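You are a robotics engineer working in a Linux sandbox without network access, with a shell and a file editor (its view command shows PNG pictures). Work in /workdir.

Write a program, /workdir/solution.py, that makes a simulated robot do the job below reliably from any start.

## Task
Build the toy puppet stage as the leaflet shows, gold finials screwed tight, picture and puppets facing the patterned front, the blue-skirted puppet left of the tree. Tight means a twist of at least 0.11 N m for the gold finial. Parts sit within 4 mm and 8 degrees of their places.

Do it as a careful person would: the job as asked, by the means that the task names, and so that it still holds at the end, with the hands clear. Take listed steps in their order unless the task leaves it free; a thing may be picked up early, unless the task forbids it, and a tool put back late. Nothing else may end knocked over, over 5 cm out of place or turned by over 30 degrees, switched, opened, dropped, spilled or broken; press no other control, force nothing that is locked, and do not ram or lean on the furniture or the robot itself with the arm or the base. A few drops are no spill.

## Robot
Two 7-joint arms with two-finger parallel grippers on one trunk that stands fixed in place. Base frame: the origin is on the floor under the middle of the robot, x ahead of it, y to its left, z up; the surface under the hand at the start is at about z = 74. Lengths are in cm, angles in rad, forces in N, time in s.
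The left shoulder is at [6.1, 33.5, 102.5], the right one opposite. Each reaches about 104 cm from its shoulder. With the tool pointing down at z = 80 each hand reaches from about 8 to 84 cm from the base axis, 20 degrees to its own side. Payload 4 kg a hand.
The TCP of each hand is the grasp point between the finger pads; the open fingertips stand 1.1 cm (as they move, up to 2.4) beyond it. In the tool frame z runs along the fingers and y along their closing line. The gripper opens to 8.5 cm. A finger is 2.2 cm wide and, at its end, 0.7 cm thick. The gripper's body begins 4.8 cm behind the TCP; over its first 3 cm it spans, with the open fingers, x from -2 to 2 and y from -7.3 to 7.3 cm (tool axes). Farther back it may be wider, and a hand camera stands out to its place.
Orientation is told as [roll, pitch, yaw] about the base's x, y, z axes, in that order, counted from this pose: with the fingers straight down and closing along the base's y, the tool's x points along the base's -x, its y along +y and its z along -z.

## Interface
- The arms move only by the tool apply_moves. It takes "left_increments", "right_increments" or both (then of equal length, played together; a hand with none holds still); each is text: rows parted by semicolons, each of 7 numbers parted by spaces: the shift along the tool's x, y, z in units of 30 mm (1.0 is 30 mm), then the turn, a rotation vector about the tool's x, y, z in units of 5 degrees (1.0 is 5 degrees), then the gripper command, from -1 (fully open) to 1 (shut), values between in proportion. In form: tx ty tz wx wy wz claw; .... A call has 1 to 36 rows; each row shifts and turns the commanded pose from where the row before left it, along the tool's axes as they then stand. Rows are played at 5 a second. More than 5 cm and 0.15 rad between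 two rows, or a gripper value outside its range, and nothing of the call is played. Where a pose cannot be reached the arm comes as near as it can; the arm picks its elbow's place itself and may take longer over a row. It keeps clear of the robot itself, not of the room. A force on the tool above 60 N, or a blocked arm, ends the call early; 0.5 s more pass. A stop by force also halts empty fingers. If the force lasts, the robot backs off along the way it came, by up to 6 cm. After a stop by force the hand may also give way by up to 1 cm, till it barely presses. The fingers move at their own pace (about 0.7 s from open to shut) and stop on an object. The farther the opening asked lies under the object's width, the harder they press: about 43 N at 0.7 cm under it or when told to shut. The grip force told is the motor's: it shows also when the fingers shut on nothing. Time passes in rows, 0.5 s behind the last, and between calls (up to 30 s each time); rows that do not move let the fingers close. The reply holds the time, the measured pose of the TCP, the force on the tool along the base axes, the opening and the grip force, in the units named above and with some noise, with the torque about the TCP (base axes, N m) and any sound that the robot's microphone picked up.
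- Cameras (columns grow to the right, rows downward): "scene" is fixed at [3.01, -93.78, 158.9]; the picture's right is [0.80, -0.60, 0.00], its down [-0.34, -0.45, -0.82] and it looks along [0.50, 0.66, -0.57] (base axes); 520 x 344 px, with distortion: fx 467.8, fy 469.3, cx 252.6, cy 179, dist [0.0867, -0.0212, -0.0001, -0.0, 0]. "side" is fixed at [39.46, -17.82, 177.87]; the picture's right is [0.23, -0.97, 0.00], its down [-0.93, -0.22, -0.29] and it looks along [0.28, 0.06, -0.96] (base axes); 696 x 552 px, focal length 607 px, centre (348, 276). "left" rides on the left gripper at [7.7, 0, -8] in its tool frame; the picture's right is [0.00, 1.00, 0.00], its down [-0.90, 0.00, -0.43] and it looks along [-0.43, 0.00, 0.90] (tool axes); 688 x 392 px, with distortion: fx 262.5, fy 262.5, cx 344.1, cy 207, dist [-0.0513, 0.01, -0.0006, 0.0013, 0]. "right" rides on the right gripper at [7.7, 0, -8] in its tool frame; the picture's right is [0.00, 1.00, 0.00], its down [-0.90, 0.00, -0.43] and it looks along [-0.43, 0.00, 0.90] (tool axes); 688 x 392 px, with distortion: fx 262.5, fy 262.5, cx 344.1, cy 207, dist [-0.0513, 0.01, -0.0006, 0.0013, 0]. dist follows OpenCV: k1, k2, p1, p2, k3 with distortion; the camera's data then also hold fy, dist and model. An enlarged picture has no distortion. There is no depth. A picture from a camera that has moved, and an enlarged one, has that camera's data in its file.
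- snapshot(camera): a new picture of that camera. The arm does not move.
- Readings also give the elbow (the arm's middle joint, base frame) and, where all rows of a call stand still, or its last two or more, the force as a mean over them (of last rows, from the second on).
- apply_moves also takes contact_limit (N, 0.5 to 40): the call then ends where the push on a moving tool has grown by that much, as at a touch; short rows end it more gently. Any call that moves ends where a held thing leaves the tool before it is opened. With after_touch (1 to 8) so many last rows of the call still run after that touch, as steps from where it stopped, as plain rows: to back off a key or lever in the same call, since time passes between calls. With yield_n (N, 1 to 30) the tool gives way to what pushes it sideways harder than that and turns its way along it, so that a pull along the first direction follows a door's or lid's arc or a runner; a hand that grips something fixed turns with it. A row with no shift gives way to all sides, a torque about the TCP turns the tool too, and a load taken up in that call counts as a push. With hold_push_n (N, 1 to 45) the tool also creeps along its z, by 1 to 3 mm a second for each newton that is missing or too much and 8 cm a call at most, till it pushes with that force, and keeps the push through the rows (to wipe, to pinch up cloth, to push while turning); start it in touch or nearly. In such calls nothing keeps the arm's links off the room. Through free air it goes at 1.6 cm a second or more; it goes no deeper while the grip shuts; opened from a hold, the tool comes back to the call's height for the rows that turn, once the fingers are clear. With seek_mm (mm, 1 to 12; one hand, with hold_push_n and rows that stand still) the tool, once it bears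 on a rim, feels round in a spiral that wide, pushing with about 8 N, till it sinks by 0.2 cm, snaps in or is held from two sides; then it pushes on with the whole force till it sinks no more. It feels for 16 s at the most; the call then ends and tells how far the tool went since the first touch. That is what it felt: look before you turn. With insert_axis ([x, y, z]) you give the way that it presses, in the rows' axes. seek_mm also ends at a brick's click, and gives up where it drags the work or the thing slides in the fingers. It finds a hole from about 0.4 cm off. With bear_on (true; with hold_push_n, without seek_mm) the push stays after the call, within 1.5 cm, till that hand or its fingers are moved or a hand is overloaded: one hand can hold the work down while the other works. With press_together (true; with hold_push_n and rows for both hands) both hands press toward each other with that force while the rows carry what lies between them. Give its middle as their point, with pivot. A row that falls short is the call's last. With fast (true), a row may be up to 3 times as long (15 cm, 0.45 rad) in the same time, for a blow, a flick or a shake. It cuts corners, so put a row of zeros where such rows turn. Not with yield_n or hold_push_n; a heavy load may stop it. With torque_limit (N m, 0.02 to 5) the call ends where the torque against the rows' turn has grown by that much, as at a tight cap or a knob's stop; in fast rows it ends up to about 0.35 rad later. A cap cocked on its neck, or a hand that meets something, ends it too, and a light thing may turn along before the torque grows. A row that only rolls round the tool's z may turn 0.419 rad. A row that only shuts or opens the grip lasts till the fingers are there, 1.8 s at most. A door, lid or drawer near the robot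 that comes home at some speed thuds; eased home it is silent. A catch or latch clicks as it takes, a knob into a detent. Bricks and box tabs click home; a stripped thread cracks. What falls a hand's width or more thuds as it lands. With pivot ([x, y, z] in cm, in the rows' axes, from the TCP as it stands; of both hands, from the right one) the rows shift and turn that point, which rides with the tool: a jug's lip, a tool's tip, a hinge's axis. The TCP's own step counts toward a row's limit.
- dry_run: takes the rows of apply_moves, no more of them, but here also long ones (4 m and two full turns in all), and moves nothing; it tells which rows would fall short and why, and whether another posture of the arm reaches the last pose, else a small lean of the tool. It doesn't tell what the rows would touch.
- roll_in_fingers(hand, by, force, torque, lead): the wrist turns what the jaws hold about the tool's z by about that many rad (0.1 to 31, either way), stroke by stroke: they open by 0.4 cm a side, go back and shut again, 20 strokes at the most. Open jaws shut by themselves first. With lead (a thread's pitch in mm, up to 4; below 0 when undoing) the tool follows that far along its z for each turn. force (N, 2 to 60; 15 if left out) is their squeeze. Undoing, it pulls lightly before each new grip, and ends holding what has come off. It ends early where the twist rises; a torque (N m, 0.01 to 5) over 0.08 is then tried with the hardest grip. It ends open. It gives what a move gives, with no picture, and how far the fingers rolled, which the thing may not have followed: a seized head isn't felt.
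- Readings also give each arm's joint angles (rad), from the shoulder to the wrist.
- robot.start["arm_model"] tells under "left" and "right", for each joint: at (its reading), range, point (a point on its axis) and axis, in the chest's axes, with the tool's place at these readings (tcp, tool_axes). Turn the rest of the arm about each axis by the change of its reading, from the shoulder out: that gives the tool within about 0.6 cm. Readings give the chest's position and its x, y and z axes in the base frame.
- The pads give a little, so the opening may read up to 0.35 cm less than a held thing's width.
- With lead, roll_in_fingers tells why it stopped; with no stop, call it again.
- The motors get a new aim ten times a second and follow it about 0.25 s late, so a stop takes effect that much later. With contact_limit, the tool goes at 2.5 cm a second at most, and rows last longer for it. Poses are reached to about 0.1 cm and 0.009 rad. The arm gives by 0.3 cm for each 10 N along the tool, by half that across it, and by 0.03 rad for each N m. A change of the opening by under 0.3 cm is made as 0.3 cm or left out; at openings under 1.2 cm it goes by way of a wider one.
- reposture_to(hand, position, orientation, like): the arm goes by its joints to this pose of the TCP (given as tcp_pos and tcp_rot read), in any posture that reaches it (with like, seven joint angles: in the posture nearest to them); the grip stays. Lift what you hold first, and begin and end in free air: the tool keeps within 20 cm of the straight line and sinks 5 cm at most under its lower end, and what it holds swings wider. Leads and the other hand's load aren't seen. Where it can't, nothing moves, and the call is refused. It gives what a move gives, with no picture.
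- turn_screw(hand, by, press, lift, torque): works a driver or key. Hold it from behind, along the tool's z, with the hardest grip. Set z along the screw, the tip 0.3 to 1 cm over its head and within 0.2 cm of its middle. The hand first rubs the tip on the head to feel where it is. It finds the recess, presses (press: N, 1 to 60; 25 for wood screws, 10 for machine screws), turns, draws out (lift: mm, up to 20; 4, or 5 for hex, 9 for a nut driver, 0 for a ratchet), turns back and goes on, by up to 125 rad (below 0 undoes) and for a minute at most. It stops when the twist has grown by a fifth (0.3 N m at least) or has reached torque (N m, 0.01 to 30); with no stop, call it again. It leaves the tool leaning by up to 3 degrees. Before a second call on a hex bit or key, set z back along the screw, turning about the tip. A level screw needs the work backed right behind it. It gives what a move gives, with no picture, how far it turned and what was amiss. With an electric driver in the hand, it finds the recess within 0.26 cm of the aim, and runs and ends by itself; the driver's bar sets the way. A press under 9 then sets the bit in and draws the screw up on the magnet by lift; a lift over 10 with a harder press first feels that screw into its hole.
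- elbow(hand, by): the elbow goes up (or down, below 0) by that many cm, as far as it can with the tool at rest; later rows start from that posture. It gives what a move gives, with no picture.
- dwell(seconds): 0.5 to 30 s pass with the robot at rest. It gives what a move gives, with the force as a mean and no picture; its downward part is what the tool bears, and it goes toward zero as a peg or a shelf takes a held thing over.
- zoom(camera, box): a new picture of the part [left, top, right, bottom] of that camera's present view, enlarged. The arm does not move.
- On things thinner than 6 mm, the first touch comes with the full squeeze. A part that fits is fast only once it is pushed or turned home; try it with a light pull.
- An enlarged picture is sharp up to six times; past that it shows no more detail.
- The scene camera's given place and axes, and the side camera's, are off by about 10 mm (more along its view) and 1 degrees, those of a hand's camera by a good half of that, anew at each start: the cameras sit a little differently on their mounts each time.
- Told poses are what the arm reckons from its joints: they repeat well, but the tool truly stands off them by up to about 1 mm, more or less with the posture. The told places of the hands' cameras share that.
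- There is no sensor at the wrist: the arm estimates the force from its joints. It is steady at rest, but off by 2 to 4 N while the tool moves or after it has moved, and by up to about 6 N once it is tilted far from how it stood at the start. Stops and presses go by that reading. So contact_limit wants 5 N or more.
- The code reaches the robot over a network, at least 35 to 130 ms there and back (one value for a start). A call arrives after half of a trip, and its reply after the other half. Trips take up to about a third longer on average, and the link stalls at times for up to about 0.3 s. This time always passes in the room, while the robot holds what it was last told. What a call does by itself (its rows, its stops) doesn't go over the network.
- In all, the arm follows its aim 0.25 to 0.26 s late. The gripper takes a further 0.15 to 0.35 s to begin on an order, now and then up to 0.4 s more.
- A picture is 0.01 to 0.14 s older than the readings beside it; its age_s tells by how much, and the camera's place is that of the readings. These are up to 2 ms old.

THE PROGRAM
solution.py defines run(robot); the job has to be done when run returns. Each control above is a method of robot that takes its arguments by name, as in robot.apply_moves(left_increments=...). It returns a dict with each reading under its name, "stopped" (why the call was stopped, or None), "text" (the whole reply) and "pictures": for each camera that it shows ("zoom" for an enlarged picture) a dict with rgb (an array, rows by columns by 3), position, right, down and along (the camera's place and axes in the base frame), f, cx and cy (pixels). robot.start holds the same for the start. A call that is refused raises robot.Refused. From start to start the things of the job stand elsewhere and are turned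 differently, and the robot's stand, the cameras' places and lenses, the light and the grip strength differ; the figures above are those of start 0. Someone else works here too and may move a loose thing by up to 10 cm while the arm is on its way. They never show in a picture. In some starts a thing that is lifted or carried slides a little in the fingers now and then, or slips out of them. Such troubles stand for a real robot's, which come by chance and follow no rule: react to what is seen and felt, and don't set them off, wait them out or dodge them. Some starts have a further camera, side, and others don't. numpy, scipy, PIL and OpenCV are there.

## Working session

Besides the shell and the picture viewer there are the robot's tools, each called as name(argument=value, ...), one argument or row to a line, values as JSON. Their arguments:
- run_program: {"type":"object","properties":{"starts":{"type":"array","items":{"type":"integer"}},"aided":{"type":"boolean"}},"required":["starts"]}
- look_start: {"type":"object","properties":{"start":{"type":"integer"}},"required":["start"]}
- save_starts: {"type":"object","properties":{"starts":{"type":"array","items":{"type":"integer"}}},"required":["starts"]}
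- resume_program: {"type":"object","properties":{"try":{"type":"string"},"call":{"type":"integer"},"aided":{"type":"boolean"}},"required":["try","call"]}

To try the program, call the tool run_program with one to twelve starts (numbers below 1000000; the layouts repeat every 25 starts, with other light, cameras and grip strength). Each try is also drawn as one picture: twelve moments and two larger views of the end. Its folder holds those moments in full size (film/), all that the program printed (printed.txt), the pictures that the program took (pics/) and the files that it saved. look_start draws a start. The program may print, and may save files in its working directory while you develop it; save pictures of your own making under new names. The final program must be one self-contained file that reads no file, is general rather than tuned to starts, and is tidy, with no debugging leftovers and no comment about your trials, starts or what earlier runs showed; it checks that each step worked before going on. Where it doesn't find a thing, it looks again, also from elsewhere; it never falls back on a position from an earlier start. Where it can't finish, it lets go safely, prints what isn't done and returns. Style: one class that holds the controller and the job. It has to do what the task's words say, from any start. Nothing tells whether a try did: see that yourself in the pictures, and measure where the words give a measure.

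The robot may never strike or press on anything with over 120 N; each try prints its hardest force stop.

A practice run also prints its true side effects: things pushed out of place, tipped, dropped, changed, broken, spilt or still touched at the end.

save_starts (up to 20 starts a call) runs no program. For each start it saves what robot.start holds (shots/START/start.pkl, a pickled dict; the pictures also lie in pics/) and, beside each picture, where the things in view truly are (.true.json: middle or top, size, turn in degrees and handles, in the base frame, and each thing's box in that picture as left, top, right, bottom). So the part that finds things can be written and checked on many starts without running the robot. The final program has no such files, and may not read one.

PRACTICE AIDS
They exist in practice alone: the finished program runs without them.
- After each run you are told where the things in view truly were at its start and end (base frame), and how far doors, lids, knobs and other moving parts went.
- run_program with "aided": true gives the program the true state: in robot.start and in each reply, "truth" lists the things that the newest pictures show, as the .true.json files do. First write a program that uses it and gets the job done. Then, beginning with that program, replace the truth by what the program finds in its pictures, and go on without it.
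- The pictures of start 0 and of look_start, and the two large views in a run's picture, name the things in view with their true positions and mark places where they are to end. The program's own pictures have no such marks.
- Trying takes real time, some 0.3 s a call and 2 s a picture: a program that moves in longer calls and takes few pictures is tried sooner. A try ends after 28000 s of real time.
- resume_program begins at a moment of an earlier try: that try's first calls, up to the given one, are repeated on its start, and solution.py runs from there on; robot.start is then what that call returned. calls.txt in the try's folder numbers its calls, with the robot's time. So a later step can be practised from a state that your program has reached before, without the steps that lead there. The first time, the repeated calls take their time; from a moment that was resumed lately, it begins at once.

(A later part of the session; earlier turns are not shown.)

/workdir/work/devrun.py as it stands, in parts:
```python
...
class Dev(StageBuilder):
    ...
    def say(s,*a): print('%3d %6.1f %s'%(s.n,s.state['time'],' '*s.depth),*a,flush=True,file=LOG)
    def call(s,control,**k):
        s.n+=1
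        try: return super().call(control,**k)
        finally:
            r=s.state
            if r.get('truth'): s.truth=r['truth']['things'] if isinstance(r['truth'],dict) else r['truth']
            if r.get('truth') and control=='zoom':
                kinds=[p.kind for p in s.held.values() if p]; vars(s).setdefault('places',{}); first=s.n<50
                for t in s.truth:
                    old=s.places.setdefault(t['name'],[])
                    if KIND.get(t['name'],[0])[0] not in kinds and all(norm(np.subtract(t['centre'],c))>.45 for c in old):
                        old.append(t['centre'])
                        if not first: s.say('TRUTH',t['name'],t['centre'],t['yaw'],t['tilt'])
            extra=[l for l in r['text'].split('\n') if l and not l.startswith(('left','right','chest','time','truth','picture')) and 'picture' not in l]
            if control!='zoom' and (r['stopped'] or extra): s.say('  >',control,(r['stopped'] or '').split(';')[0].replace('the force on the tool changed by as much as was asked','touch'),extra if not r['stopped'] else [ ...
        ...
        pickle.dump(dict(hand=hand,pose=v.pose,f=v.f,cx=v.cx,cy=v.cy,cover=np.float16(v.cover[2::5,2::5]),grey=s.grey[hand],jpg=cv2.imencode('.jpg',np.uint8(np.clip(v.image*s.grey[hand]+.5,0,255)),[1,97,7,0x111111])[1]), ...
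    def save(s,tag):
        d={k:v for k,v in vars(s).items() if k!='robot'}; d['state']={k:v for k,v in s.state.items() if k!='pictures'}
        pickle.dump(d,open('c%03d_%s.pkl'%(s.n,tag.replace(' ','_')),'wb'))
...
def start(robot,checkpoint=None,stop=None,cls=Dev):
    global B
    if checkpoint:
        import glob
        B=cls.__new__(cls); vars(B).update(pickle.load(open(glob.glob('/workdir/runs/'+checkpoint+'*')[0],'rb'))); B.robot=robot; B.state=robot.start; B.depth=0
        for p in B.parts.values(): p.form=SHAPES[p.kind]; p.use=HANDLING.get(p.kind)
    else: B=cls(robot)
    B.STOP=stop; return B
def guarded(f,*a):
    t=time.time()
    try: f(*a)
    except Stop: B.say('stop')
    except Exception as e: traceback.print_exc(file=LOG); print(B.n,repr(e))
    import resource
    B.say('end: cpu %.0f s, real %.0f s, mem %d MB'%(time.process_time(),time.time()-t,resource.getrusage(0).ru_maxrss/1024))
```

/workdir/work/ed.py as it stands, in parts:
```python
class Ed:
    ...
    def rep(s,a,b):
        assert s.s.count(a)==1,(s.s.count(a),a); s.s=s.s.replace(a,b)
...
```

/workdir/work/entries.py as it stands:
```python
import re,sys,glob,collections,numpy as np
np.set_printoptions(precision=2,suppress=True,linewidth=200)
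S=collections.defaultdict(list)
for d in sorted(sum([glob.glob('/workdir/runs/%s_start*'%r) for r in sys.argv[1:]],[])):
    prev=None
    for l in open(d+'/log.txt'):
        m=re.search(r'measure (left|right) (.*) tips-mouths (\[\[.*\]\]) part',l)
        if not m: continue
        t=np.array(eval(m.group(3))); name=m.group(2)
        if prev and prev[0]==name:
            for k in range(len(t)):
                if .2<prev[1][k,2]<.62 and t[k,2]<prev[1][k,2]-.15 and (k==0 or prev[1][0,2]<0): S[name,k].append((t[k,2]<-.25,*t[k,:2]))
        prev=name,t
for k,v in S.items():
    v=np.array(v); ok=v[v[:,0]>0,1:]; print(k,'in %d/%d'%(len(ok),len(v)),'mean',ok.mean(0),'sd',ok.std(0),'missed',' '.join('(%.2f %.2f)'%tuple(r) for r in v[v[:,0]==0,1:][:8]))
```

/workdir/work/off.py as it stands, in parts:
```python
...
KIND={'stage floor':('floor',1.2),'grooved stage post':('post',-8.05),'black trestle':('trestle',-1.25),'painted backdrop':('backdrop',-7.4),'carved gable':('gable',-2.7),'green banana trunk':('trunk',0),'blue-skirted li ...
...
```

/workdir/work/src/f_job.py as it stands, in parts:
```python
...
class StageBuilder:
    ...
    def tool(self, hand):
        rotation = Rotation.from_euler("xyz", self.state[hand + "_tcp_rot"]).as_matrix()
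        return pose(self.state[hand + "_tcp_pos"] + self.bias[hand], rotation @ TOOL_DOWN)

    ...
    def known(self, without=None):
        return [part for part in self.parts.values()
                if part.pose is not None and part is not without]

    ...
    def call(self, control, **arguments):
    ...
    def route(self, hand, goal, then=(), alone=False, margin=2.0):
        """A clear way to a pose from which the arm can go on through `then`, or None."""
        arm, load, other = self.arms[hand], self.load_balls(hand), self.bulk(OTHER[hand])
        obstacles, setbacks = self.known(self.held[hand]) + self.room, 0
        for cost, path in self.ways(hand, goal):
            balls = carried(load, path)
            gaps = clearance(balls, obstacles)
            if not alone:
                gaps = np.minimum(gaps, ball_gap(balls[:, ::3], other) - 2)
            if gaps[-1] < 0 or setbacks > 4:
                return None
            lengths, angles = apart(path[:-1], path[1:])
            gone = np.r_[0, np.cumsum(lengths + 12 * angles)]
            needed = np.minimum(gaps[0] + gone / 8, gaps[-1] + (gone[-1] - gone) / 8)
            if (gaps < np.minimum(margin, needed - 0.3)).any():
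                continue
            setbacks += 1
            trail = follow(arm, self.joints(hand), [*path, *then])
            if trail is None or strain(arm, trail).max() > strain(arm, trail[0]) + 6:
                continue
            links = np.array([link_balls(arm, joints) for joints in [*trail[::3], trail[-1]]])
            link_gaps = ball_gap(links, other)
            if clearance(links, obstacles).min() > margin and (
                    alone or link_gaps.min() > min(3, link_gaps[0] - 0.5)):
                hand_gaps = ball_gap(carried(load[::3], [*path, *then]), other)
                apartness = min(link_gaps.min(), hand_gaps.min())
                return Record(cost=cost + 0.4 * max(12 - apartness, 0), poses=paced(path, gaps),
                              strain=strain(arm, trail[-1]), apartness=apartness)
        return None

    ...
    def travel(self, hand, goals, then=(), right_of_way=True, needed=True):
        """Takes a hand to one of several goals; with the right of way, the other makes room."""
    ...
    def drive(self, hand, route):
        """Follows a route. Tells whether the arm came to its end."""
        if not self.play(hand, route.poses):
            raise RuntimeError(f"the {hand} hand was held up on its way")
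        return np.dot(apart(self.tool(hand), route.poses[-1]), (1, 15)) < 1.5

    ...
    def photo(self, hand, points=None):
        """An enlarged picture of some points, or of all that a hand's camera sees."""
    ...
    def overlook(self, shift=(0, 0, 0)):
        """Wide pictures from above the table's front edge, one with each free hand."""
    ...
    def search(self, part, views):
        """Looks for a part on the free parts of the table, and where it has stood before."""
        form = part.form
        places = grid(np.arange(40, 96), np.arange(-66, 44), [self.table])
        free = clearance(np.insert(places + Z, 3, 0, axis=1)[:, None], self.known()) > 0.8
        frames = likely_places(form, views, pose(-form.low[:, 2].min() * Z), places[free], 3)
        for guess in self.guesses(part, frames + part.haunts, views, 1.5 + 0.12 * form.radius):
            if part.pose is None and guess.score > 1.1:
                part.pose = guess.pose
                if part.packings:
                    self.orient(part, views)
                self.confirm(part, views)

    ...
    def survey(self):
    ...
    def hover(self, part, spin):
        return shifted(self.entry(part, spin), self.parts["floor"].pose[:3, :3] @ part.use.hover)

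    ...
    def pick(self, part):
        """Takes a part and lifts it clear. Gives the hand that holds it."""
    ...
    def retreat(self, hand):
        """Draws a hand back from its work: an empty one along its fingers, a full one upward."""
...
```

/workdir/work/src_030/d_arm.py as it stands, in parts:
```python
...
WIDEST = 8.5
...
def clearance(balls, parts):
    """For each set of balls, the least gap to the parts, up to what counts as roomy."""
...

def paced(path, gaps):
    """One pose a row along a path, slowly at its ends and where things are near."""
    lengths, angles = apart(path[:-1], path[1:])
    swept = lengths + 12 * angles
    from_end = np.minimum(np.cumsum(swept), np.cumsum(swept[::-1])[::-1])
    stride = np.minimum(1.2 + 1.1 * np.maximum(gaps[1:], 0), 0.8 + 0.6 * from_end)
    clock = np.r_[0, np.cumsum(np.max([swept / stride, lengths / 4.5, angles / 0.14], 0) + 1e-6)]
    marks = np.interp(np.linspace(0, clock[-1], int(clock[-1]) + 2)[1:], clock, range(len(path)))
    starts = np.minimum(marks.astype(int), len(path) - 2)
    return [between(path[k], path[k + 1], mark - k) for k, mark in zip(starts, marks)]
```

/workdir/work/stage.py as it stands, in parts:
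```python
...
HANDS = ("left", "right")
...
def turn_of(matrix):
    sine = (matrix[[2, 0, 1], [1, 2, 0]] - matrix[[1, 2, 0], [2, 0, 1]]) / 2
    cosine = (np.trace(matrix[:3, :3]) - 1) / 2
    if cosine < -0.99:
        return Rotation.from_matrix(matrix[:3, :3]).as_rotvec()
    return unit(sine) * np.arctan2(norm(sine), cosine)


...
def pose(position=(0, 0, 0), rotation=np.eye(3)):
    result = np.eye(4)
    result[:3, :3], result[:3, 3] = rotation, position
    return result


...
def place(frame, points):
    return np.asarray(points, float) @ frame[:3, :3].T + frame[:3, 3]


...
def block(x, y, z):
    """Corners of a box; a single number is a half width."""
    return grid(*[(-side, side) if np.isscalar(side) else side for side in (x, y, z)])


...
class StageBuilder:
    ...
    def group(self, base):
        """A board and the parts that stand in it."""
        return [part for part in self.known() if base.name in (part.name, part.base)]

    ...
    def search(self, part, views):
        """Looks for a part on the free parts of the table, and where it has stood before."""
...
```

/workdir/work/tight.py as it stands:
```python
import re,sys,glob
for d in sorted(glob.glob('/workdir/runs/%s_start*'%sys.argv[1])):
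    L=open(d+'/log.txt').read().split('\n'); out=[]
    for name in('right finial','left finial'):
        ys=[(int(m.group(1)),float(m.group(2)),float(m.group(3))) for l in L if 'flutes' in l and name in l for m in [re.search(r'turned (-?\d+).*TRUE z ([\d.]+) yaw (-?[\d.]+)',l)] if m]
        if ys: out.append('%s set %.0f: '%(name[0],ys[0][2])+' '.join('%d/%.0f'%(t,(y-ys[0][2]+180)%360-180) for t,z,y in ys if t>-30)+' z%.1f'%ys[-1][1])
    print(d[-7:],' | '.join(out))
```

View /workdir/work/m.png

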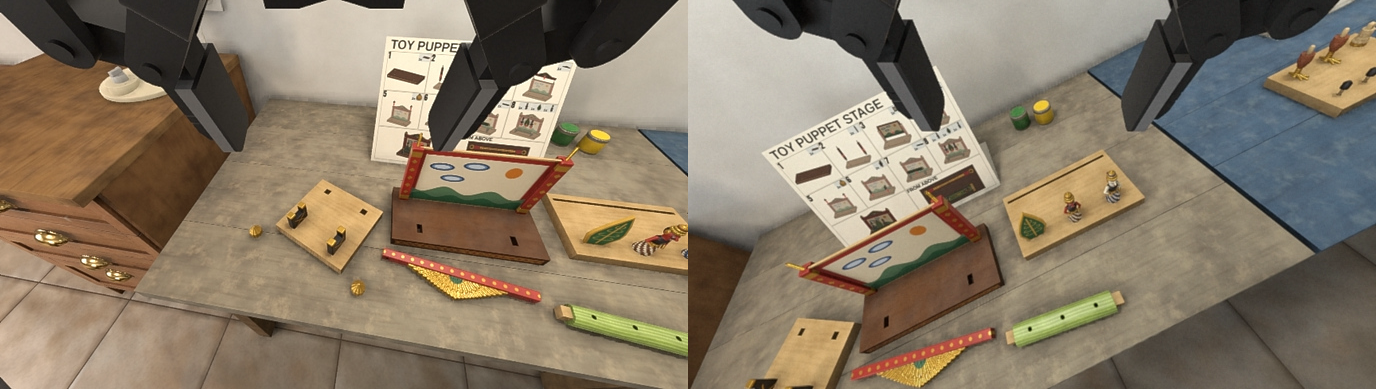

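run_program(
  starts=[19,20,21,22,23,24,43,25],
  aided=true,
)

```text
start 19: the program ran to its end; ended at 1314 s after 942 calls; force stops 0; side effects: none; picture: runs/031_start19/film.png
truly, at the start (base frame, cm): stage floor middle [67.5, -11.0, 75.2], turned -99.0 degrees; grooved stage post middle [85.3, 18.7, 84.2], turned -128.0 degrees; black trestle middle [77.5, 24.9, 77.4], turned -128.0 degrees; grooved stage post middle [79.1, 10.8, 84.2], turned 52.0 degrees; black trestle middle [71.3, 17.0, 77.4], turned -128.0 degrees; painted backdrop middle [68.2, -43.7, 81.8], turned -95.0 degrees; carved gable middle [57.1, 0.3, 76.7], turned -111.0 degrees; green banana trunk middle [47.3, -30.9, 75.4], turned -106.0 degrees; blue-skirted little puppet middle [56.9, -50.7, 79.7], turned -95.0 degrees; leaf-shaped tree middle [58.3, -33.8, 80.0], turned -95.0 degrees; red-faced little puppet middle [57.5, -42.2, 79.7], turned -95.0 degrees; gold finial middle [64.3, 29.0, 75.5], turned -73.0 degrees; gold finial middle [56.4, 23.2, 75.5], turned -91.0 degrees; figure holder middle [62.2, -43.1, 75.1], turned -95.0 degrees
truly, at the end (base frame, cm): stage floor middle [67.6, -10.9, 75.2], turned -99.0 degrees; grooved stage post middle [73.7, 0.8, 84.5], turned -103.0 degrees; black trestle middle [65.3, -1.2, 77.6], turned -99.0 degrees; grooved stage post middle [69.7, -24.0, 84.4], turned 77.0 degrees; black trestle middle [62.4, -19.4, 77.6], turned -99.0 degrees; painted backdrop middle [71.7, -11.6, 83.8], turned -99.0 degrees; carved gable middle [71.7, -11.6, 94.1], turned -99.0 degrees; green banana trunk middle [63.8, -10.2, 79.7], turned -99.0 degrees; blue-skirted little puppet middle [64.8, -4.7, 84.6], turned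 -95.0 degrees; leaf-shaped tree middle [63.9, -10.2, 84.9], turned -99.0 degrees; red-faced little puppet middle [62.9, -15.7, 84.6], turned -100.0 degrees; gold finial middle [73.8, 0.9, 94.4], turned -81.0 degrees; gold finial middle [69.7, -24.1, 94.4], turned -63.0 degrees; figure holder middle [62.2, -43.1, 75.1], turned -95.0 degrees
truly, parts that move: desk fan vanes turns from 0 (shut) to 180 (open) degrees: 0 at the start, 0 to 0 on the way, 0 at the end
942 The stage is built.

start 20: the program ran to its end; ended at 1308 s after 934 calls; force stops 0; side effects: none; picture: runs/031_start20/film.png
truly, at the start (base frame, cm): stage floor middle [67.5, -11.0, 75.2], turned -99.0 degrees; grooved stage post middle [80.4, 21.3, 84.2], turned -82.0 degrees; black trestle middle [70.5, 20.0, 77.4], turned -82.0 degrees; grooved stage post middle [81.8, 11.4, 84.2], turned 98.0 degrees; black trestle middle [71.9, 10.0, 77.4], turned -82.0 degrees; painted backdrop middle [68.6, -43.3, 81.8], turned -81.0 degrees; carved gable middle [56.7, -4.3, 76.7], turned -88.0 degrees; green banana trunk middle [47.4, -32.0, 75.4], turned -102.0 degrees; blue-skirted little puppet middle [59.5, -52.9, 79.7], turned -81.0 degrees; leaf-shaped tree middle [56.6, -36.2, 80.0], turned -81.0 degrees; red-faced little puppet middle [58.0, -44.6, 79.7], turned -81.0 degrees; gold finial middle [66.0, 30.3, 75.5], turned -78.0 degrees; gold finial middle [61.2, 26.1, 75.5], turned -124.0 degrees; figure holder middle [62.8, -44.3, 75.1], turned -81.0 degrees; post holder middle [75.6, 15.6, 75.1], turned -82.0 degrees
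truly, at the end (base frame, cm): stage floor middle [67.6, -11.1, 75.2], turned -100.0 degrees; grooved stage post middle [73.8, 0.5, 84.5], turned -103.0 degrees; black trestle middle [65.3, -1.3, 77.6], turned -99.0 degrees; grooved stage post middle [69.6, -24.1, 84.4], turned 76.0 degrees; black trestle middle [62.3, -19.5, 77.6], turned -100.0 degrees; painted backdrop middle [71.7, -11.8, 83.8], turned -99.0 degrees; carved gable middle [71.7, -11.7, 94.1], turned -99.0 degrees; green banana trunk middle [63.8, -10.4, 79.7], turned -99.0 degrees; blue-skirted little puppet middle [64.7, -4.9, 84.6], turned -100.0 degrees; leaf-shaped tree middle [63.7, -10.5, 84.9], turned -100.0 degrees; red-faced little puppet middle [62.8, -16.0, 84.6], turned -102.0 degrees; gold finial middle [73.8, 0.6, 94.4], turned -57.0 degrees; gold finial middle [69.6, -24.2, 94.4], turned 153.0 degrees; figure holder middle [62.7, -44.3, 75.1], turned -81.0 degrees
409 the left finial slipped out of the fingers
934 The stage is built.

start 21: the program ran to its end; ended at 1233 s after 898 calls; force stops 0; side effects: none; picture: runs/031_start21/film.png
truly, at the start (base frame, cm): stage floor middle [67.5, -11.0, 75.2], turned -99.0 degrees; grooved stage post middle [82.4, 17.4, 84.2], turned -124.0 degrees; black trestle middle [74.0, 22.9, 77.4], turned -124.0 degrees; grooved stage post middle [76.9, 9.0, 84.2], turned 56.0 degrees; black trestle middle [68.5, 14.5, 77.4], turned -124.0 degrees; painted backdrop middle [68.6, -47.8, 81.8], turned -121.0 degrees; carved gable middle [53.3, -2.8, 76.7], turned -106.0 degrees; green banana trunk middle [47.2, -33.2, 75.4], turned -102.0 degrees; blue-skirted little puppet middle [55.4, -49.3, 79.7], turned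 -121.0 degrees; leaf-shaped tree middle [64.0, -34.6, 80.0], turned -121.0 degrees; red-faced little puppet middle [59.7, -42.0, 79.7], turned -121.0 degrees; gold finial middle [61.6, 24.7, 75.5], turned -87.0 degrees; gold finial middle [57.8, 17.8, 75.5], turned -81.0 degrees; figure holder middle [63.5, -44.8, 75.1], turned -121.0 degrees
truly, at the end (base frame, cm): stage floor middle [67.6, -11.0, 75.2], turned -99.0 degrees; grooved stage post middle [73.8, 0.6, 84.4], turned -104.0 degrees; black trestle middle [65.4, -1.3, 77.6], turned -99.0 degrees; grooved stage post middle [69.7, -24.0, 84.4], turned 77.0 degrees; black trestle middle [62.3, -19.5, 77.6], turned -100.0 degrees; painted backdrop middle [71.7, -11.8, 83.8], turned -99.0 degrees; carved gable middle [71.7, -11.6, 94.1], turned -99.0 degrees; green banana trunk middle [63.8, -10.3, 79.7], turned -100.0 degrees; blue-skirted little puppet middle [64.8, -4.8, 84.6], turned -100.0 degrees; leaf-shaped tree middle [63.8, -10.3, 84.9], turned -100.0 degrees; red-faced little puppet middle [62.8, -15.8, 84.6], turned -99.0 degrees; gold finial middle [73.8, 0.7, 94.4], turned -166.0 degrees; gold finial middle [69.6, -24.1, 94.4], turned -107.0 degrees; figure holder middle [63.5, -44.8, 75.1], turned -121.0 degrees; desk fan vanes middle [99.2, 67.4, 116.0], turned to 0.0 degrees (shut 0.0, open 180.0); post holder middle [75.0, 16.2, 75.1], turned -124.0 degrees
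truly, parts that move: desk fan vanes turns from 0 (shut) to 180 (open) degrees: 0 at the start, 0 to 0 on the way, 0 at the end
898 The stage is built.

start 22: the program ran to its end; ended at 1279 s after 892 calls; force stops 0; side effects: none; picture: runs/031_start22/film.png
truly, at the start (base frame, cm): stage floor middle [67.5, -11.0, 75.2], turned -99.0 degrees; grooved stage post middle [82.8, 28.1, 84.2], turned -81.0 degrees; black trestle middle [72.9, 26.5, 77.4], turned -81.0 degrees; grooved stage post middle [84.4, 18.2, 84.2], turned 99.0 degrees; black trestle middle [74.5, 16.6, 77.4], turned -81.0 degrees; painted backdrop middle [69.5, -44.8, 81.8], turned -100.0 degrees; carved gable middle [54.7, -1.9, 76.7], turned -115.0 degrees; green banana trunk middle [48.2, -29.8, 75.4], turned -101.0 degrees; blue-skirted little puppet middle [57.7, -50.8, 79.7], turned -100.0 degrees; leaf-shaped tree middle [60.6, -34.1, 80.0], turned -100.0 degrees; red-faced little puppet middle [59.1, -42.4, 79.7], turned -100.0 degrees; gold finial middle [56.8, 31.5, 75.5], turned -100.0 degrees; gold finial middle [61.5, 27.2, 75.5], turned -90.0 degrees; figure holder middle [63.7, -43.8, 75.1], turned -100.0 degrees; post holder middle [78.2, 22.3, 75.1], turned -81.0 degrees
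truly, at the end (base frame, cm): stage floor middle [67.6, -11.0, 75.2], turned -99.0 degrees; grooved stage post middle [73.7, 0.6, 84.4], turned -103.0 degrees; black trestle middle [65.4, -1.3, 77.6], turned -99.0 degrees; grooved stage post middle [69.7, -24.0, 84.4], turned 77.0 degrees; black trestle middle [62.3, -19.5, 77.6], turned -100.0 degrees; painted backdrop middle [71.7, -11.7, 83.8], turned -99.0 degrees; carved gable middle [71.7, -11.7, 94.1], turned -99.0 degrees; green banana trunk middle [63.9, -10.3, 79.7], turned -100.0 degrees; blue-skirted little puppet middle [64.9, -4.8, 84.6], turned -99.0 degrees; leaf-shaped tree middle [63.9, -10.3, 84.9], turned -99.0 degrees; red-faced little puppet middle [63.0, -15.8, 84.6], turned -100.0 degrees; gold finial middle [73.8, 0.7, 94.4], turned -159.0 degrees; gold finial middle [69.6, -24.1, 94.4], turned -118.0 degrees; figure holder middle [63.6, -43.8, 75.1], turned -100.0 degrees
892 The stage is built.

start 23: the program ran to its end; ended at 125 s after 85 calls; force stops 0; side effects: none; picture: runs/031_start23/film.png
truly, at the start (base frame, cm): stage floor middle [67.5, -11.0, 75.2], turned -99.0 degrees; grooved stage post middle [88.3, 23.7, 84.2], turned -110.0 degrees; black trestle middle [78.9, 27.1, 77.4], turned -110.0 degrees; grooved stage post middle [84.9, 14.3, 84.2], turned 70.0 degrees; black trestle middle [75.5, 17.7, 77.4], turned -110.0 degrees; painted backdrop middle [68.3, -46.3, 81.8], turned -97.0 degrees; carved gable middle [58.9, 0.5, 76.7], turned -95.0 degrees; green banana trunk middle [48.3, -31.7, 75.4], turned -112.0 degrees; blue-skirted little puppet middle [56.8, -52.9, 79.7], turned -97.0 degrees; leaf-shaped tree middle [58.8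, -36.0, 80.0], turned -97.0 degrees; red-faced little puppet middle [57.7, -44.5, 79.7], turned -97.0 degrees; gold finial middle [60.1, 32.0, 75.5], turned -135.0 degrees; gold finial middle [55.2, 22.3, 75.5], turned -66.0 degrees; figure holder middle [62.4, -45.6, 75.1], turned -97.0 degrees; post holder middle [81.4, 20.9, 75.1], turned -110.0 degrees
truly, at the end (base frame, cm): stage floor middle [67.5, -11.0, 75.2], turned -99.0 degrees; grooved stage post middle [88.3, 23.7, 84.2], turned -110.0 degrees; black trestle middle [78.9, 27.1, 77.4], turned -110.0 degrees; grooved stage post middle [69.6, -24.1, 84.4], turned 81.0 degrees; black trestle middle [75.5, 17.7, 77.4], turned -110.0 degrees; painted backdrop middle [68.3, -46.3, 81.8], turned -97.0 degrees; carved gable middle [58.9, 0.5, 76.7], turned -95.0 degrees; green banana trunk middle [48.3, -31.7, 75.4], turned -112.0 degrees; blue-skirted little puppet middle [56.8, -52.9, 79.7], turned -97.0 degrees; leaf-shaped tree middle [58.8, -36.0, 80.0], turned -97.0 degrees; red-faced little puppet middle [57.7, -44.5, 79.7], turned -97.0 degrees; gold finial middle [60.1, 32.0, 75.5], turned -135.0 degrees; gold finial middle [55.2, 22.3, 75.5], turned -66.0 degrees; post holder middle [81.4, 20.9, 75.1], turned -110.0 degrees; figure holder middle [62.4, -45.6, 75.1], turned -97.0 degrees; desk fan speed dial middle [96.3, 67.9, 94.2], turned to 0.0 degrees (shut 0.0, open 120.0)
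truly, parts that move: desk fan speed dial turns from 0 (shut) to 120 (open) degrees: 0 at the start, 0 to 0 on the way, 0 at the end
85 KeyError('yaw')

start 24: the program ran to its end; ended at 478 s after 358 calls; force stops 0; side effects: none; picture: runs/031_start24/film.png
truly, at the start (base frame, cm): stage floor middle [67.5, -11.0, 75.2], turned -99.0 degrees; grooved stage post middle [77.0, 19.7, 84.2], turned -128.0 degrees; black trestle middle [69.1, 25.8, 77.4], turned -128.0 degrees; grooved stage post middle [70.9, 11.8, 84.2], turned 52.0 degrees; black trestle middle [63.0, 17.9, 77.4], turned -128.0 degrees; painted backdrop middle [71.0, -48.2, 81.8], turned -100.0 degrees; carved gable middle [55.6, 1.5, 76.7], turned -85.0 degrees; green banana trunk middle [48.4, -30.4, 75.4], turned -94.0 degrees; blue-skirted little puppet middle [59.2, -54.3, 79.7], turned -100.0 degrees; leaf-shaped tree middle [61.9, -37.5, 80.0], turned -100.0 degrees; red-faced little puppet middle [60.5, -45.9, 79.7], turned -100.0 degrees; gold finial middle [55.7, 32.6, 75.5], turned -77.0 degrees; gold finial middle [57.2, 26.1, 75.5], turned -118.0 degrees; figure holder middle [65.1, -47.2, 75.1], turned -100.0 degrees; post holder middle [69.6, 19.1, 75.1], turned -128.0 degrees; stage leaflet middle [88.3, -12.8, 87.3], turned -100.0 degrees
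truly, at the end (base frame, cm): stage floor middle [67.5, -11.0, 75.2], turned -99.0 degrees; grooved stage post middle [73.6, 0.6, 84.4], turned -100.0 degrees; black trestle middle [69.1, 25.8, 77.4], turned -128.0 degrees; grooved stage post middle [69.6, -24.0, 84.4], turned 80.0 degrees; black trestle middle [63.0, 17.9, 77.4], turned -128.0 degrees; painted backdrop middle [71.6, -11.7, 83.8], turned -99.0 degrees; carved gable middle [56.9, -4.1, 74.9], turned -99.0 degrees; green banana trunk middle [48.4, -30.4, 75.4], turned -94.0 degrees; blue-skirted little puppet middle [59.2, -54.3, 79.7], turned -100.0 degrees; leaf-shaped tree middle [61.9, -37.5, 80.0], turned -100.0 degrees; red-faced little puppet middle [60.5, -45.9, 79.7], turned -100.0 degrees; gold finial middle [55.7, 32.6, 75.5], turned -77.0 degrees; gold finial middle [57.2, 26.1, 75.5], turned -118.0 degrees; figure holder middle [65.1, -47.2, 75.1], turned -100.0 degrees; post holder middle [69.6, 19.1, 75.1], turned -128.0 degrees
206 the gable slipped out of the fingers
245 not found: gable
281 not found: gable
320 not found: gable
356 not found: gable
358 Not done: gable, right finial, left finial, right trestle, left trestle, trunk, tree, blue puppet, red puppet

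start 43: the program ran to its end; ended at 1256 s after 865 calls; force stops 0; side effects: none; picture: runs/031_start43/film.png
truly, at the start (base frame, cm): stage floor middle [67.5, -11.0, 75.2], turned -99.0 degrees; grooved stage post middle [75.4, 18.1, 84.2], turned -126.0 degrees; black trestle middle [67.3, 23.9, 77.4], turned -126.0 degrees; grooved stage post middle [69.6, 10.0, 84.2], turned 54.0 degrees; black trestle middle [61.5, 15.8, 77.4], turned -126.0 degrees; painted backdrop middle [70.9, -45.5, 81.8], turned -100.0 degrees; carved gable middle [56.3, -5.0, 76.7], turned -106.0 degrees; green banana trunk middle [47.1, -31.0, 75.4], turned -105.0 degrees; blue-skirted little puppet middle [59.1, -51.7, 79.7], turned -100.0 degrees; leaf-shaped tree middle [61.9, -34.9, 80.0], turned -100.0 degrees; red-faced little puppet middle [60.4, -43.3, 79.7], turned -100.0 degrees; gold finial middle [65.5, 33.0, 75.5], turned -107.0 degrees; gold finial middle [53.8, 11.9, 75.5], turned -132.0 degrees; post holder middle [68.1, 17.2, 75.1], turned -126.0 degrees; figure holder middle [65.0, -44.5, 75.1], turned -100.0 degrees
truly, at the end (base frame, cm): stage floor middle [67.6, -11.0, 75.2], turned -99.0 degrees; grooved stage post middle [73.7, 0.6, 84.5], turned -103.0 degrees; black trestle middle [65.3, -1.3, 77.6], turned -99.0 degrees; grooved stage post middle [69.7, -24.0, 84.5], turned 77.0 degrees; black trestle middle [62.3, -19.5, 77.6], turned -99.0 degrees; painted backdrop middle [71.7, -11.7, 83.8], turned -99.0 degrees; carved gable middle [71.7, -11.7, 94.1], turned -99.0 degrees; green banana trunk middle [63.8, -10.3, 79.7], turned -99.0 degrees; blue-skirted little puppet middle [64.8, -4.8, 84.6], turned -100.0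 degrees; leaf-shaped tree middle [63.9, -10.3, 84.9], turned -99.0 degrees; red-faced little puppet middle [62.9, -15.9, 84.6], turned -100.0 degrees; gold finial middle [73.8, 0.7, 94.4], turned -153.0 degrees; gold finial middle [69.6, -24.1, 94.4], turned 169.0 degrees; figure holder middle [65.0, -44.5, 75.1], turned -100.0 degrees; post holder middle [68.1, 17.2, 75.1], turned -126.0 degrees
865 The stage is built.

start 25: the program ran to its end; ended at 356 s after 359 calls; force stops 0; side effects: none; picture: runs/031_start25/film.png
truly, at the start (base frame, cm): stage floor middle [67.5, -11.0, 75.2], turned -99.0 degrees; grooved stage post middle [82.1, 26.4, 84.2], turned -86.0 degrees; black trestle middle [72.1, 25.8, 77.4], turned -86.0 degrees; grooved stage post middle [82.7, 16.4, 84.2], turned 94.0 degrees; black trestle middle [72.7, 15.8, 77.4], turned -86.0 degrees; painted backdrop middle [73.1, -47.1, 81.8], turned -101.0 degrees; carved gable middle [54.9, -4.1, 76.7], turned -99.0 degrees; green banana trunk middle [49.6, -32.6, 75.4], turned -107.0 degrees; blue-skirted little puppet middle [61.1, -52.9, 79.7], turned -101.0 degrees; leaf-shaped tree middle [64.4, -36.2, 80.0], turned -101.0 degrees; red-faced little puppet middle [62.6, -44.5, 79.7], turned -101.0 degrees; gold finial middle [54.9, 29.1, 75.5], turned -133.0 degrees; gold finial middle [60.1, 14.7, 75.5], turned -102.0 degrees
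truly, at the end (base frame, cm): stage floor middle [67.5, -11.0, 75.2], turned -99.0 degrees; grooved stage post middle [73.7, 0.6, 84.4], turned -99.0 degrees; black trestle middle [72.1, 25.8, 77.4], turned -87.0 degrees; grooved stage post middle [69.6, -24.1, 84.4], turned 81.0 degrees; black trestle middle [72.7, 15.8, 77.4], turned -87.0 degrees; painted backdrop middle [71.6, -11.8, 83.8], turned -99.0 degrees; carved gable middle [71.7, -11.8, 94.1], turned -99.0 degrees; green banana trunk middle [49.6, -32.6, 75.4], turned -107.0 degrees; blue-skirted little puppet middle [61.1, -52.9, 79.7], turned -101.0 degrees; leaf-shaped tree middle [64.3, -36.2, 80.0], turned -101.0 degrees; red-faced little puppet middle [62.6, -44.5, 79.7], turned -101.0 degrees; gold finial middle [54.9, 29.1, 75.5], turned -133.0 degrees; gold finial middle [60.1, 14.7, 75.5], turned -102.0 degrees; figure holder middle [67.2, -45.9, 75.1], turned -101.0 degrees
281 no grip suits the right finial
302 no grip suits the right finial
321 no grip suits the right finial
339 no grip suits the right finial
357 no grip suits the right finial
359 Not done: right finial, left finial, right trestle, left trestle, trunk, tree, blue puppet, red puppet
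```

```bash
cd /workdir/runs; sed -n '/install right finial/,/recover/p' 031_start25/log.txt | cut -c1-200 | head -12; grep -E "search|guesses (left|right) finial|fit/confirm" 031_start25/log.txt | head -20 | cut -c1-200; echo; sed -n '/install left finial/,/screw left/p' 031_start20/log.txt | grep -vE "trial|fit/measure|watch" | cut -c1-200 | head -32; echo;  sed -n '/install gable/,/recover/p' 031_start24/log.txt | cut -c1-200 | tail -6; cd ../work; python tight.py 031; python entries.py 031
```

```text
281  311.6  install right finial
281  311.6   pick right finial
281  311.6  TROUBLE no grip suits the right finial choose_grip<pick<install<persist
281  311.6  recover 
302  330.0  install right finial
302  330.0   pick right finial
302  330.0  TROUBLE no grip suits the right finial choose_grip<pick<install<persist
302  330.0  recover 
321  337.4  install right finial
321  337.4   pick right finial
321  337.4  TROUBLE no grip suits the right finial choose_grip<pick<install<persist
321  337.4  recover 
  4    4.2   search floor
  6    4.2    fit/confirm floor: fit 0.84 seen 277 moved [ 0.13  0.12 -0.03] [-0.   0.  -0.1] err [ 0.35  0.3  -0.03] yaw 0 tilt 0/0
 26   45.6   search leaflet
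 28   45.6    fit/confirm leaflet: fit 0.69 seen 341 moved [ 0.16  0.08 -0.01] [-0.   0.  -0.4] (no truth)
 28   45.6   search figure holder
 30   45.6    fit/confirm figure holder: fit 0.57 seen 88 moved [ 0.26  0.08 -0.03] [-0.1 -0.  -1.5] (no truth)
 30   45.6   search gable
 32   45.6    fit/confirm gable: fit 0.77 seen 152 moved [ 0.01  0.   -0.  ] [-0. -0. -0.] err [ 0.04 -0.01 -0.07] yaw 0 tilt 0/0
 32   45.6   search post holder
 34   45.6    fit/confirm post holder: fit 0.52 seen 100 moved [ 0.54  0.13 -0.01] [-0.   0.   0.2] (no truth)
 34   45.6   search trunk
 36   45.6    fit/confirm trunk: fit 0.87 seen 97 moved [0.05 0.02 0.  ] [ 0. -0. -0.] err [ 0.07 -0.01 -0.07] yaw 0 tilt 0/0
 36   45.6   search right finial
 36   45.6    guesses right finial 1.51 0.79 (54.9 29.1 -30) | 1.39 0.75 (60.1 14.6 -23) | 1.11 0.67 (55.9 -1.1 -34)
 38   45.6    fit/confirm right finial: fit 0.76 seen 17 moved [ 0.01  0.05 -0.  ] [0.  0.  0.2] err [-0.02  0.01 -0.12] yaw 13 tilt 0/0
 38   45.6   search left finial
 38   45.6    guesses left finial 1.52 0.79 (54.9 29.0 -23) | 1.39 0.75 (60.1 14.6 -23) | 1.11 0.67 (55.9 -1.1 -34)
 40   45.6    fit/confirm left finial: fit 0.75 seen 15 moved [-0.    0.12 -0.  ] [0.  0.  0.6] err [-0.02  0.01 -0.12] yaw 21 tilt 0/0
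290  330.0   fit/confirm right finial: fit 0.69 seen 6 moved [-0.08  0.02 -0.  ] [-0.  -0.   0.3] err [-0.09  0.03 -0.12] yaw 21 tilt 0/0
292  330.0   fit/confirm left finial: fit 0.70 seen 8 moved [-0.08  0.02 -0.  ] [0.  0.  0.1] err [-0.09  0.02 -0.13] yaw 13 tilt 0/0

400  561.1  install left finial
400  561.1   pick left finial
400  561.1    choose_grip left finial left cost 3.7 at [-0.9  0.   3. ] z [ 0.5   0.   -0.87] x [ 0.9 -0.   0.5]
402  564.9    guesses left finial 1.68 0.76 (65.9 30.2 -108)
402  564.9    fit/spot left finial: fit 0.71 seen 8 moved [ 0. -0.  0.] [-0.   0.  -0.3] err [-0.13 -0.14 -0.02] yaw 60 tilt 0/0
404  567.0    guesses left finial 1.70 0.76 (65.8 30.2 -86)
404  567.0    fit/spot left finial: fit 0.70 seen 8 moved [-0. -0.  0.] [-0.  0.  0.] err [-0.21 -0.08 -0.02] yaw 82 tilt 0/0
407  572.5    set_jaws left 0.00 -> 2.52 [0.6, 0.4, -0.3]
409  575.8     > apply_moves stopped in row 6 (left hand): the held thing left the tool [] ('left', [0.3, 0.5, -0.2])
409  575.8  TROUBLE the left finial slipped out of the fingers call<call<play<drive<travel<install<persist
409  575.8  recover 
409  575.8   retreat left
410  577.0    set_jaws left 0.70 -> 0.80 [0.0, 0.4, -0.5]
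411  581.8   retreat right
412  583.0    set_jaws right 4.62 -> 4.64 [0.7, 0.4, 2.4]
416  596.2   TRUTH gold finial [63.4, 22.3, 75.5] -57.0 0
419  596.2   fit/confirm trunk: fit 0.86 seen 93 moved [-0.04 -0.02  0.  ] [ 0. -0.  0.] err [-0.19 -0.01  0.05] yaw -0 tilt 0/0
421  596.2   fit/confirm leaflet: fit 0.67 seen 206 moved [-0.06  0.04 -0.01] [-0.   0.   0.3] (no truth)
423  596.2   fit/confirm floor: fit 0.88 seen 205 moved [-0.18 -0.11 -0.  ] [ 0.  -0.   0.2] err [-0.17 -0.    0.06] yaw -0 tilt 0/0
425  596.2   fit/confirm post holder: fit 0.48 seen 96 moved [ 0.46  0.3  -0.01] [0.  0.  0.5] (no truth)
427  596.2   fit/confirm figure holder: fit 0.64 seen 127 moved [-0.08 -0.23 -0.01] [-0.   0.  -0.1] err [-0.18  0.3   0.05] yaw 0 tilt 0/0
427  596.2   find 
431  600.0    search left finial
431  600.0     guesses left finial 1.54 0.75 (63.1 22.3 -30) | 1.01 0.59 (93.5 -54.9 -37) | 0.31 0.00 (95.1 -15.5 -60) | 0.22 0.18 (74.8 0.5 -32) | 0.08 0.07 (63.9 31.7 -66)
433  600.0     fit/confirm left finial: fit 0.72 seen 8 moved [ 0.12  0.08 -0.  ] [0.  0.  0.5] err [-0.14  0.07 -0.01] yaw -63 tilt 0/0
433  600.0  install left finial
433  600.0   pick left finial
433  600.0    choose_grip left finial left cost 3.7 at [-0.9  0.   3. ] z [ 0.5   0.   -0.87] x [ 0.9 -0.   0.5]
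435  606.0    guesses left finial 1.70 0.76 (63.2 22.2 -97)
435  606.0    fit/spot left finial: fit 0.71 seen 8 moved [-0. -0. -0.] [-0. -0.  0.] err [-0.2  -0.08 -0.01] yaw 50 tilt 0/0
437  608.0    guesses left finial 1.70 0.76 (63.2 22.2 -64)
437  608.0    fit/spot left finial: fit 0.71 seen 8 moved [ 0. -0.  0.] [-0. -0. -0.] err [-0.2  -0.07 -0.01] yaw 83 tilt 0/0

356  470.8   park left
357  475.9  withdraw right
357  475.9   retreat right
357  475.9   park right
358  477.9  PRINT Not done: gable, right finial, left finial, right trestle, left trestle, trunk, tree, blue puppet, red puppet
358  477.9  end: cpu 66 s, real 748 s, mem 184 MB
start19 r set -17: -3/7 20/-15 42/-32 60/-38 z94.4 | l set -52: -5/8 16/-14 38/-23 z94.5
start20 r set -154: -8/14 15/-10 40/-33 64/-39 z94.4 | l set -6: -16/12 7/-12 30/-34 53/-37 z94.4
start21 r set -67: -3/18 16/-6 41/-27 65/-30 z94.4 | l set -117: -1/2 23/-18 42/-35 59/-36 z94.4
start22 r set -87: -6/10 16/-11 40/-24 z94.4 | l set -124: -8/7 16/-11 34/-26 49/-27 z94.4
start23 
start24 
start25 
start43 r set -164: -3/8 24/-10 39/-27 60/-27 z94.4 | l set -129: -8/9 14/-6 29/-23 46/-24 z94.4
('right post', 0) in 8/8 mean [0.   0.02] sd [0.02 0.02] missed 
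('left post', 0) in 7/7 mean [0.02 0.01] sd [0.04 0.03] missed 
('backdrop', 0) in 6/7 mean [0.01 0.02] sd [0.04 0.02] missed (0.12 -0.05)
('backdrop', 1) in 7/8 mean [0.04 0.02] sd [0.05 0.06] missed (-0.11 0.10)
('gable', 0) in 6/6 mean [ 0.02 -0.01] sd [0.05 0.05] missed 
('gable', 1) in 6/8 mean [-0.01  0.05] sd [0.07 0.07] missed (0.00 -0.06) (0.06 -0.15)
('right finial', 0) in 5/5 mean [ 0.01 -0.03] sd [0.06 0.02] missed 
('left finial', 0) in 4/5 mean [-0.04  0.03] sd [0.02 0.03] missed (0.13 -0.10)
('right trestle', 0) in 5/7 mean [0.   0.02] sd [0.02 0.02] missed (0.07 -0.02) (-0.00 -0.01)
('left trestle', 0) in 5/6 mean [-0.01  0.03] sd [0.04 0.03] missed (0.05 0.00)
('trunk', 0) in 5/5 mean [0.02 0.02] sd [0.02 0.01] missed 
('trunk', 1) in 5/5 mean [0.01 0.01] sd [0.05 0.04] missed 
('tree', 0) in 5/5 mean [ 0.01 -0.  ] sd [0.02 0.04] missed 
('blue puppet', 0) in 5/6 mean [ 0.04 -0.04] sd [0.04 0.04] missed (0.17 0.06)
('red puppet', 0) in 5/5 mean [ 0.03 -0.  ] sd [0.06 0.03] missed 
```

```bash
cd /workdir/work; cat > slides.py <<'E'
import re,sys,glob,numpy as np
for d in sorted(sum([glob.glob('/workdir/runs/%s_start*'%r) for r in sys.argv[1:]],[])):
    out=[]; trials=[]; fresh=False
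    for l in open(d+'/log.txt'):
        if ' pick ' in l: fresh=True
        if 'slipped' in l: out.append('DROP '+l.split('the ')[1].split(' slipped')[0])
        m=re.search(r'follow_slide (.*) ([\d.]+) fit ([\d.]+) at \[(.*?)\] \[(.*?)\]',l)
        if m: trials.append((float(m.group(2)),m.group(1),np.array(m.group(4).split(),float),np.array(m.group(5).split(),float)))
        if re.search(r' measure (left|right)',l) and trials:
            best=trials[0]
            for t in trials[1:]:
                if t[0]>best[0]+.15: best=t
            if np.linalg.norm(best[2])>.6 or np.linalg.norm(best[3])>5: out.append('%s%s %s %s'%('' if fresh else '(later) ',best[1],best[2].round(1),best[3]))
            trials=[]; fresh=False
    print(d[-11:],' | '.join(out))
E
python slides.py 026 030 031; grep -B12 -A3 "slipped" ../runs/031_start24/log.txt | cut -c1-150 | head -20 | tail -8
```

```text
/026_start0 
/026_start1 
/026_start2 
/026_start4 
/026_start5 
/026_start6 
/026_start8 
/026_start9 
030_start10 
030_start11 tree [0.2 0.6 0.3] [ 0. -0. -0.]
030_start13 left post [-0.   0.1 -3.2] [-0. -1.  0.]
030_start14 
030_start15 
030_start16 backdrop [-0.  -0.7  0. ] [ 0. -0.  0.]
030_start17 backdrop [-0.3 -0.6  0.2] [-0. -0. -0.] | right trestle [ 0.2  0.  -0.6] [ 0.  1. -0.]
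030_start18 DROP gable
031_start19 tree [ 0.2  0.7 -0.6] [-0.  0.  0.]
031_start20 left post [ 0.1  0.  -0.9] [-2. -9.  0.] | backdrop [-0.2 -0.7 -0.1] [ 0. -0.  0.] | DROP left finial
031_start21 
031_start22 backdrop [-0.2 -0.6 -0. ] [ 0.  0. -0.]
031_start23 
031_start24 DROP gable
031_start25 
031_start43 
200  263.5    guesses gable 1.63 0.83 (55.7 1.6 5)
200  263.5    fit/spot gable: fit 0.84 seen 85 moved [0. 0. 0.] [-0.  0.  0.] err [ 0.1   0.06 -0.05] yaw -0 tilt 0/0
204  269.8    set_jaws right 0.00 -> 1.40 [-0.2, -0.8, 0.5]
206  273.0     > apply_moves stopped in row 6 (right hand): the held thing left the tool [] ('right', [0.4, -1.4, -0.3])
206  273.0  TROUBLE the gable slipped out of the fingers call<call<play<drive<travel<install<persist
206  273.0  recover 
206  273.0   retreat left
206  273.0   retreat right
```

```bash
cd /workdir/work; export OMP_NUM_THREADS=1 OPENBLAS_NUM_THREADS=1
python - <<'PY'
from ed import Ed
with Ed('src/f_job.py') as e:
    e.rep("""            if part.pose is None and guess.score > 1.1:
""","""            middle = np.r_[place(guess.pose, form.middle), 0][None]
            if part.pose is None and guess.score > 1.1 and clearance(middle, self.known()) > 0:
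""")
    e.rep("poses=paced(path, gaps),\n","poses=paced(path, gaps, 2.5 if self.held[hand] else 4.5),\n                              ")
with Ed('src/d_arm.py') as e:
    e.rep("def paced(path, gaps):","def paced(path, gaps, longest):")
    e.rep("lengths / 4.5, angles / 0.14], 0) + 1e-6)]","lengths / longest, angles / 0.14], 0) + 1e-6)]")
with Ed('devrun.py') as e:
    e.rep("if not first: s.say('TRUTH',t['name'],t['centre'],t['yaw'],t['tilt'])","if not first: s.say('TRUTH',t['name'],t['centre'],t.get('yaw'),t.get('tilt'))")
    e.rep("    def save(s,tag):","""    def drive(s,hand,route):
        p=s.held[hand]; drops=vars(s).setdefault('drops',{})
        if not p or p.name not in drops: return super().drive(hand,route)
        k=drops.pop(p.name); poses=route.poses[:k+5]; steps=[inv(a)@b for a,b in zip([s.tool(hand),*poses],poses)]; op=1-2*(p.grip.width+1)/WIDEST
        rows=[' '.join('%.5f'%v for v in(*T[:3,3]/3,*np.degrees(turn_of(T))/5,op if k<=i<k+3 else 1)) for i,T in enumerate(steps)]+['0 0 0 0 0 0 1']*3
        s.say('DROP',p.name,'at row',k); s.call('apply_moves',**{hand+'_increments':';'.join(rows)}); s.say('still held'); return False
    def save(s,tag):""")
PY
sh mk.sh; cat > ../solution.py <<'E'
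import sys; sys.path.insert(0,'/workdir/work')
from devrun import *
SETS=[['right post','gable','blue puppet','trunk'],['right trestle','backdrop','trunk','left finial'],['left post','tree','gable','right finial'],['left trestle','red puppet','right finial','trunk'],['right post','backdrop','left finial'],['left post','blue puppet','right finial','gable']]
def run(robot):
    b=start(robot)
    def go():
        rng=np.random.default_rng(int(abs(robot.start['pictures']['left']['f'])*1e3)); b.survey(); F=b.parts['floor']
        for name in SETS[rng.integers(6)]:
            p=b.parts[name]; b.mouths=lambda q:place(F.pose@q.seat,q.use.mouths)
            try:
                h=b.pick(p); b.drops={name:int(rng.integers(2,5))}
                b.travel(h,[(0,b.hover(p,p.spin)@inv(p.in_hand))])
            except RuntimeError as e: b.say('got',e)
            del b.mouths
            if p.pose is not None: continue
            for h in HANDS: b.retreat(h)
            b.overlook(); b.dropped=name; b.save('fallen_'+name)
            ts=[t for t in b.truth if KIND.get(t['name'],[0])[0]==p.kind]; b.say('FALLEN',name,p.haunts[0][:3,3].round(1),[(t['centre'],t['tilt'],t['yaw']) for t in ts])
            ts=[t for t in ts if all(norm(place(q.pose,q.form.middle)-t['centre'])>1.5 for q in b.known())]
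            for h in HANDS: b.photo(h,p.haunts[0][:3,3]+block(16,16,0))
            if ts:
                for h in HANDS: b.photo(h,np.array(ts[0]['centre'])+block(*[p.form.radius]*2,1))
    guarded(go)
E
sed -n '/hand_gaps = ball_gap/,+5p' src/f_job.py
```

```text
                hand_gaps = ball_gap(carried(load[::3], [*path, *then]), other)
                apartness = min(link_gaps.min(), hand_gaps.min())
                return Record(cost=cost + 0.4 * max(12 - apartness, 0), poses=paced(path, gaps, 2.5 if self.held[hand] else 4.5),
                                                            strain=strain(arm, trail[-1]), apartness=apartness)
        return None
```

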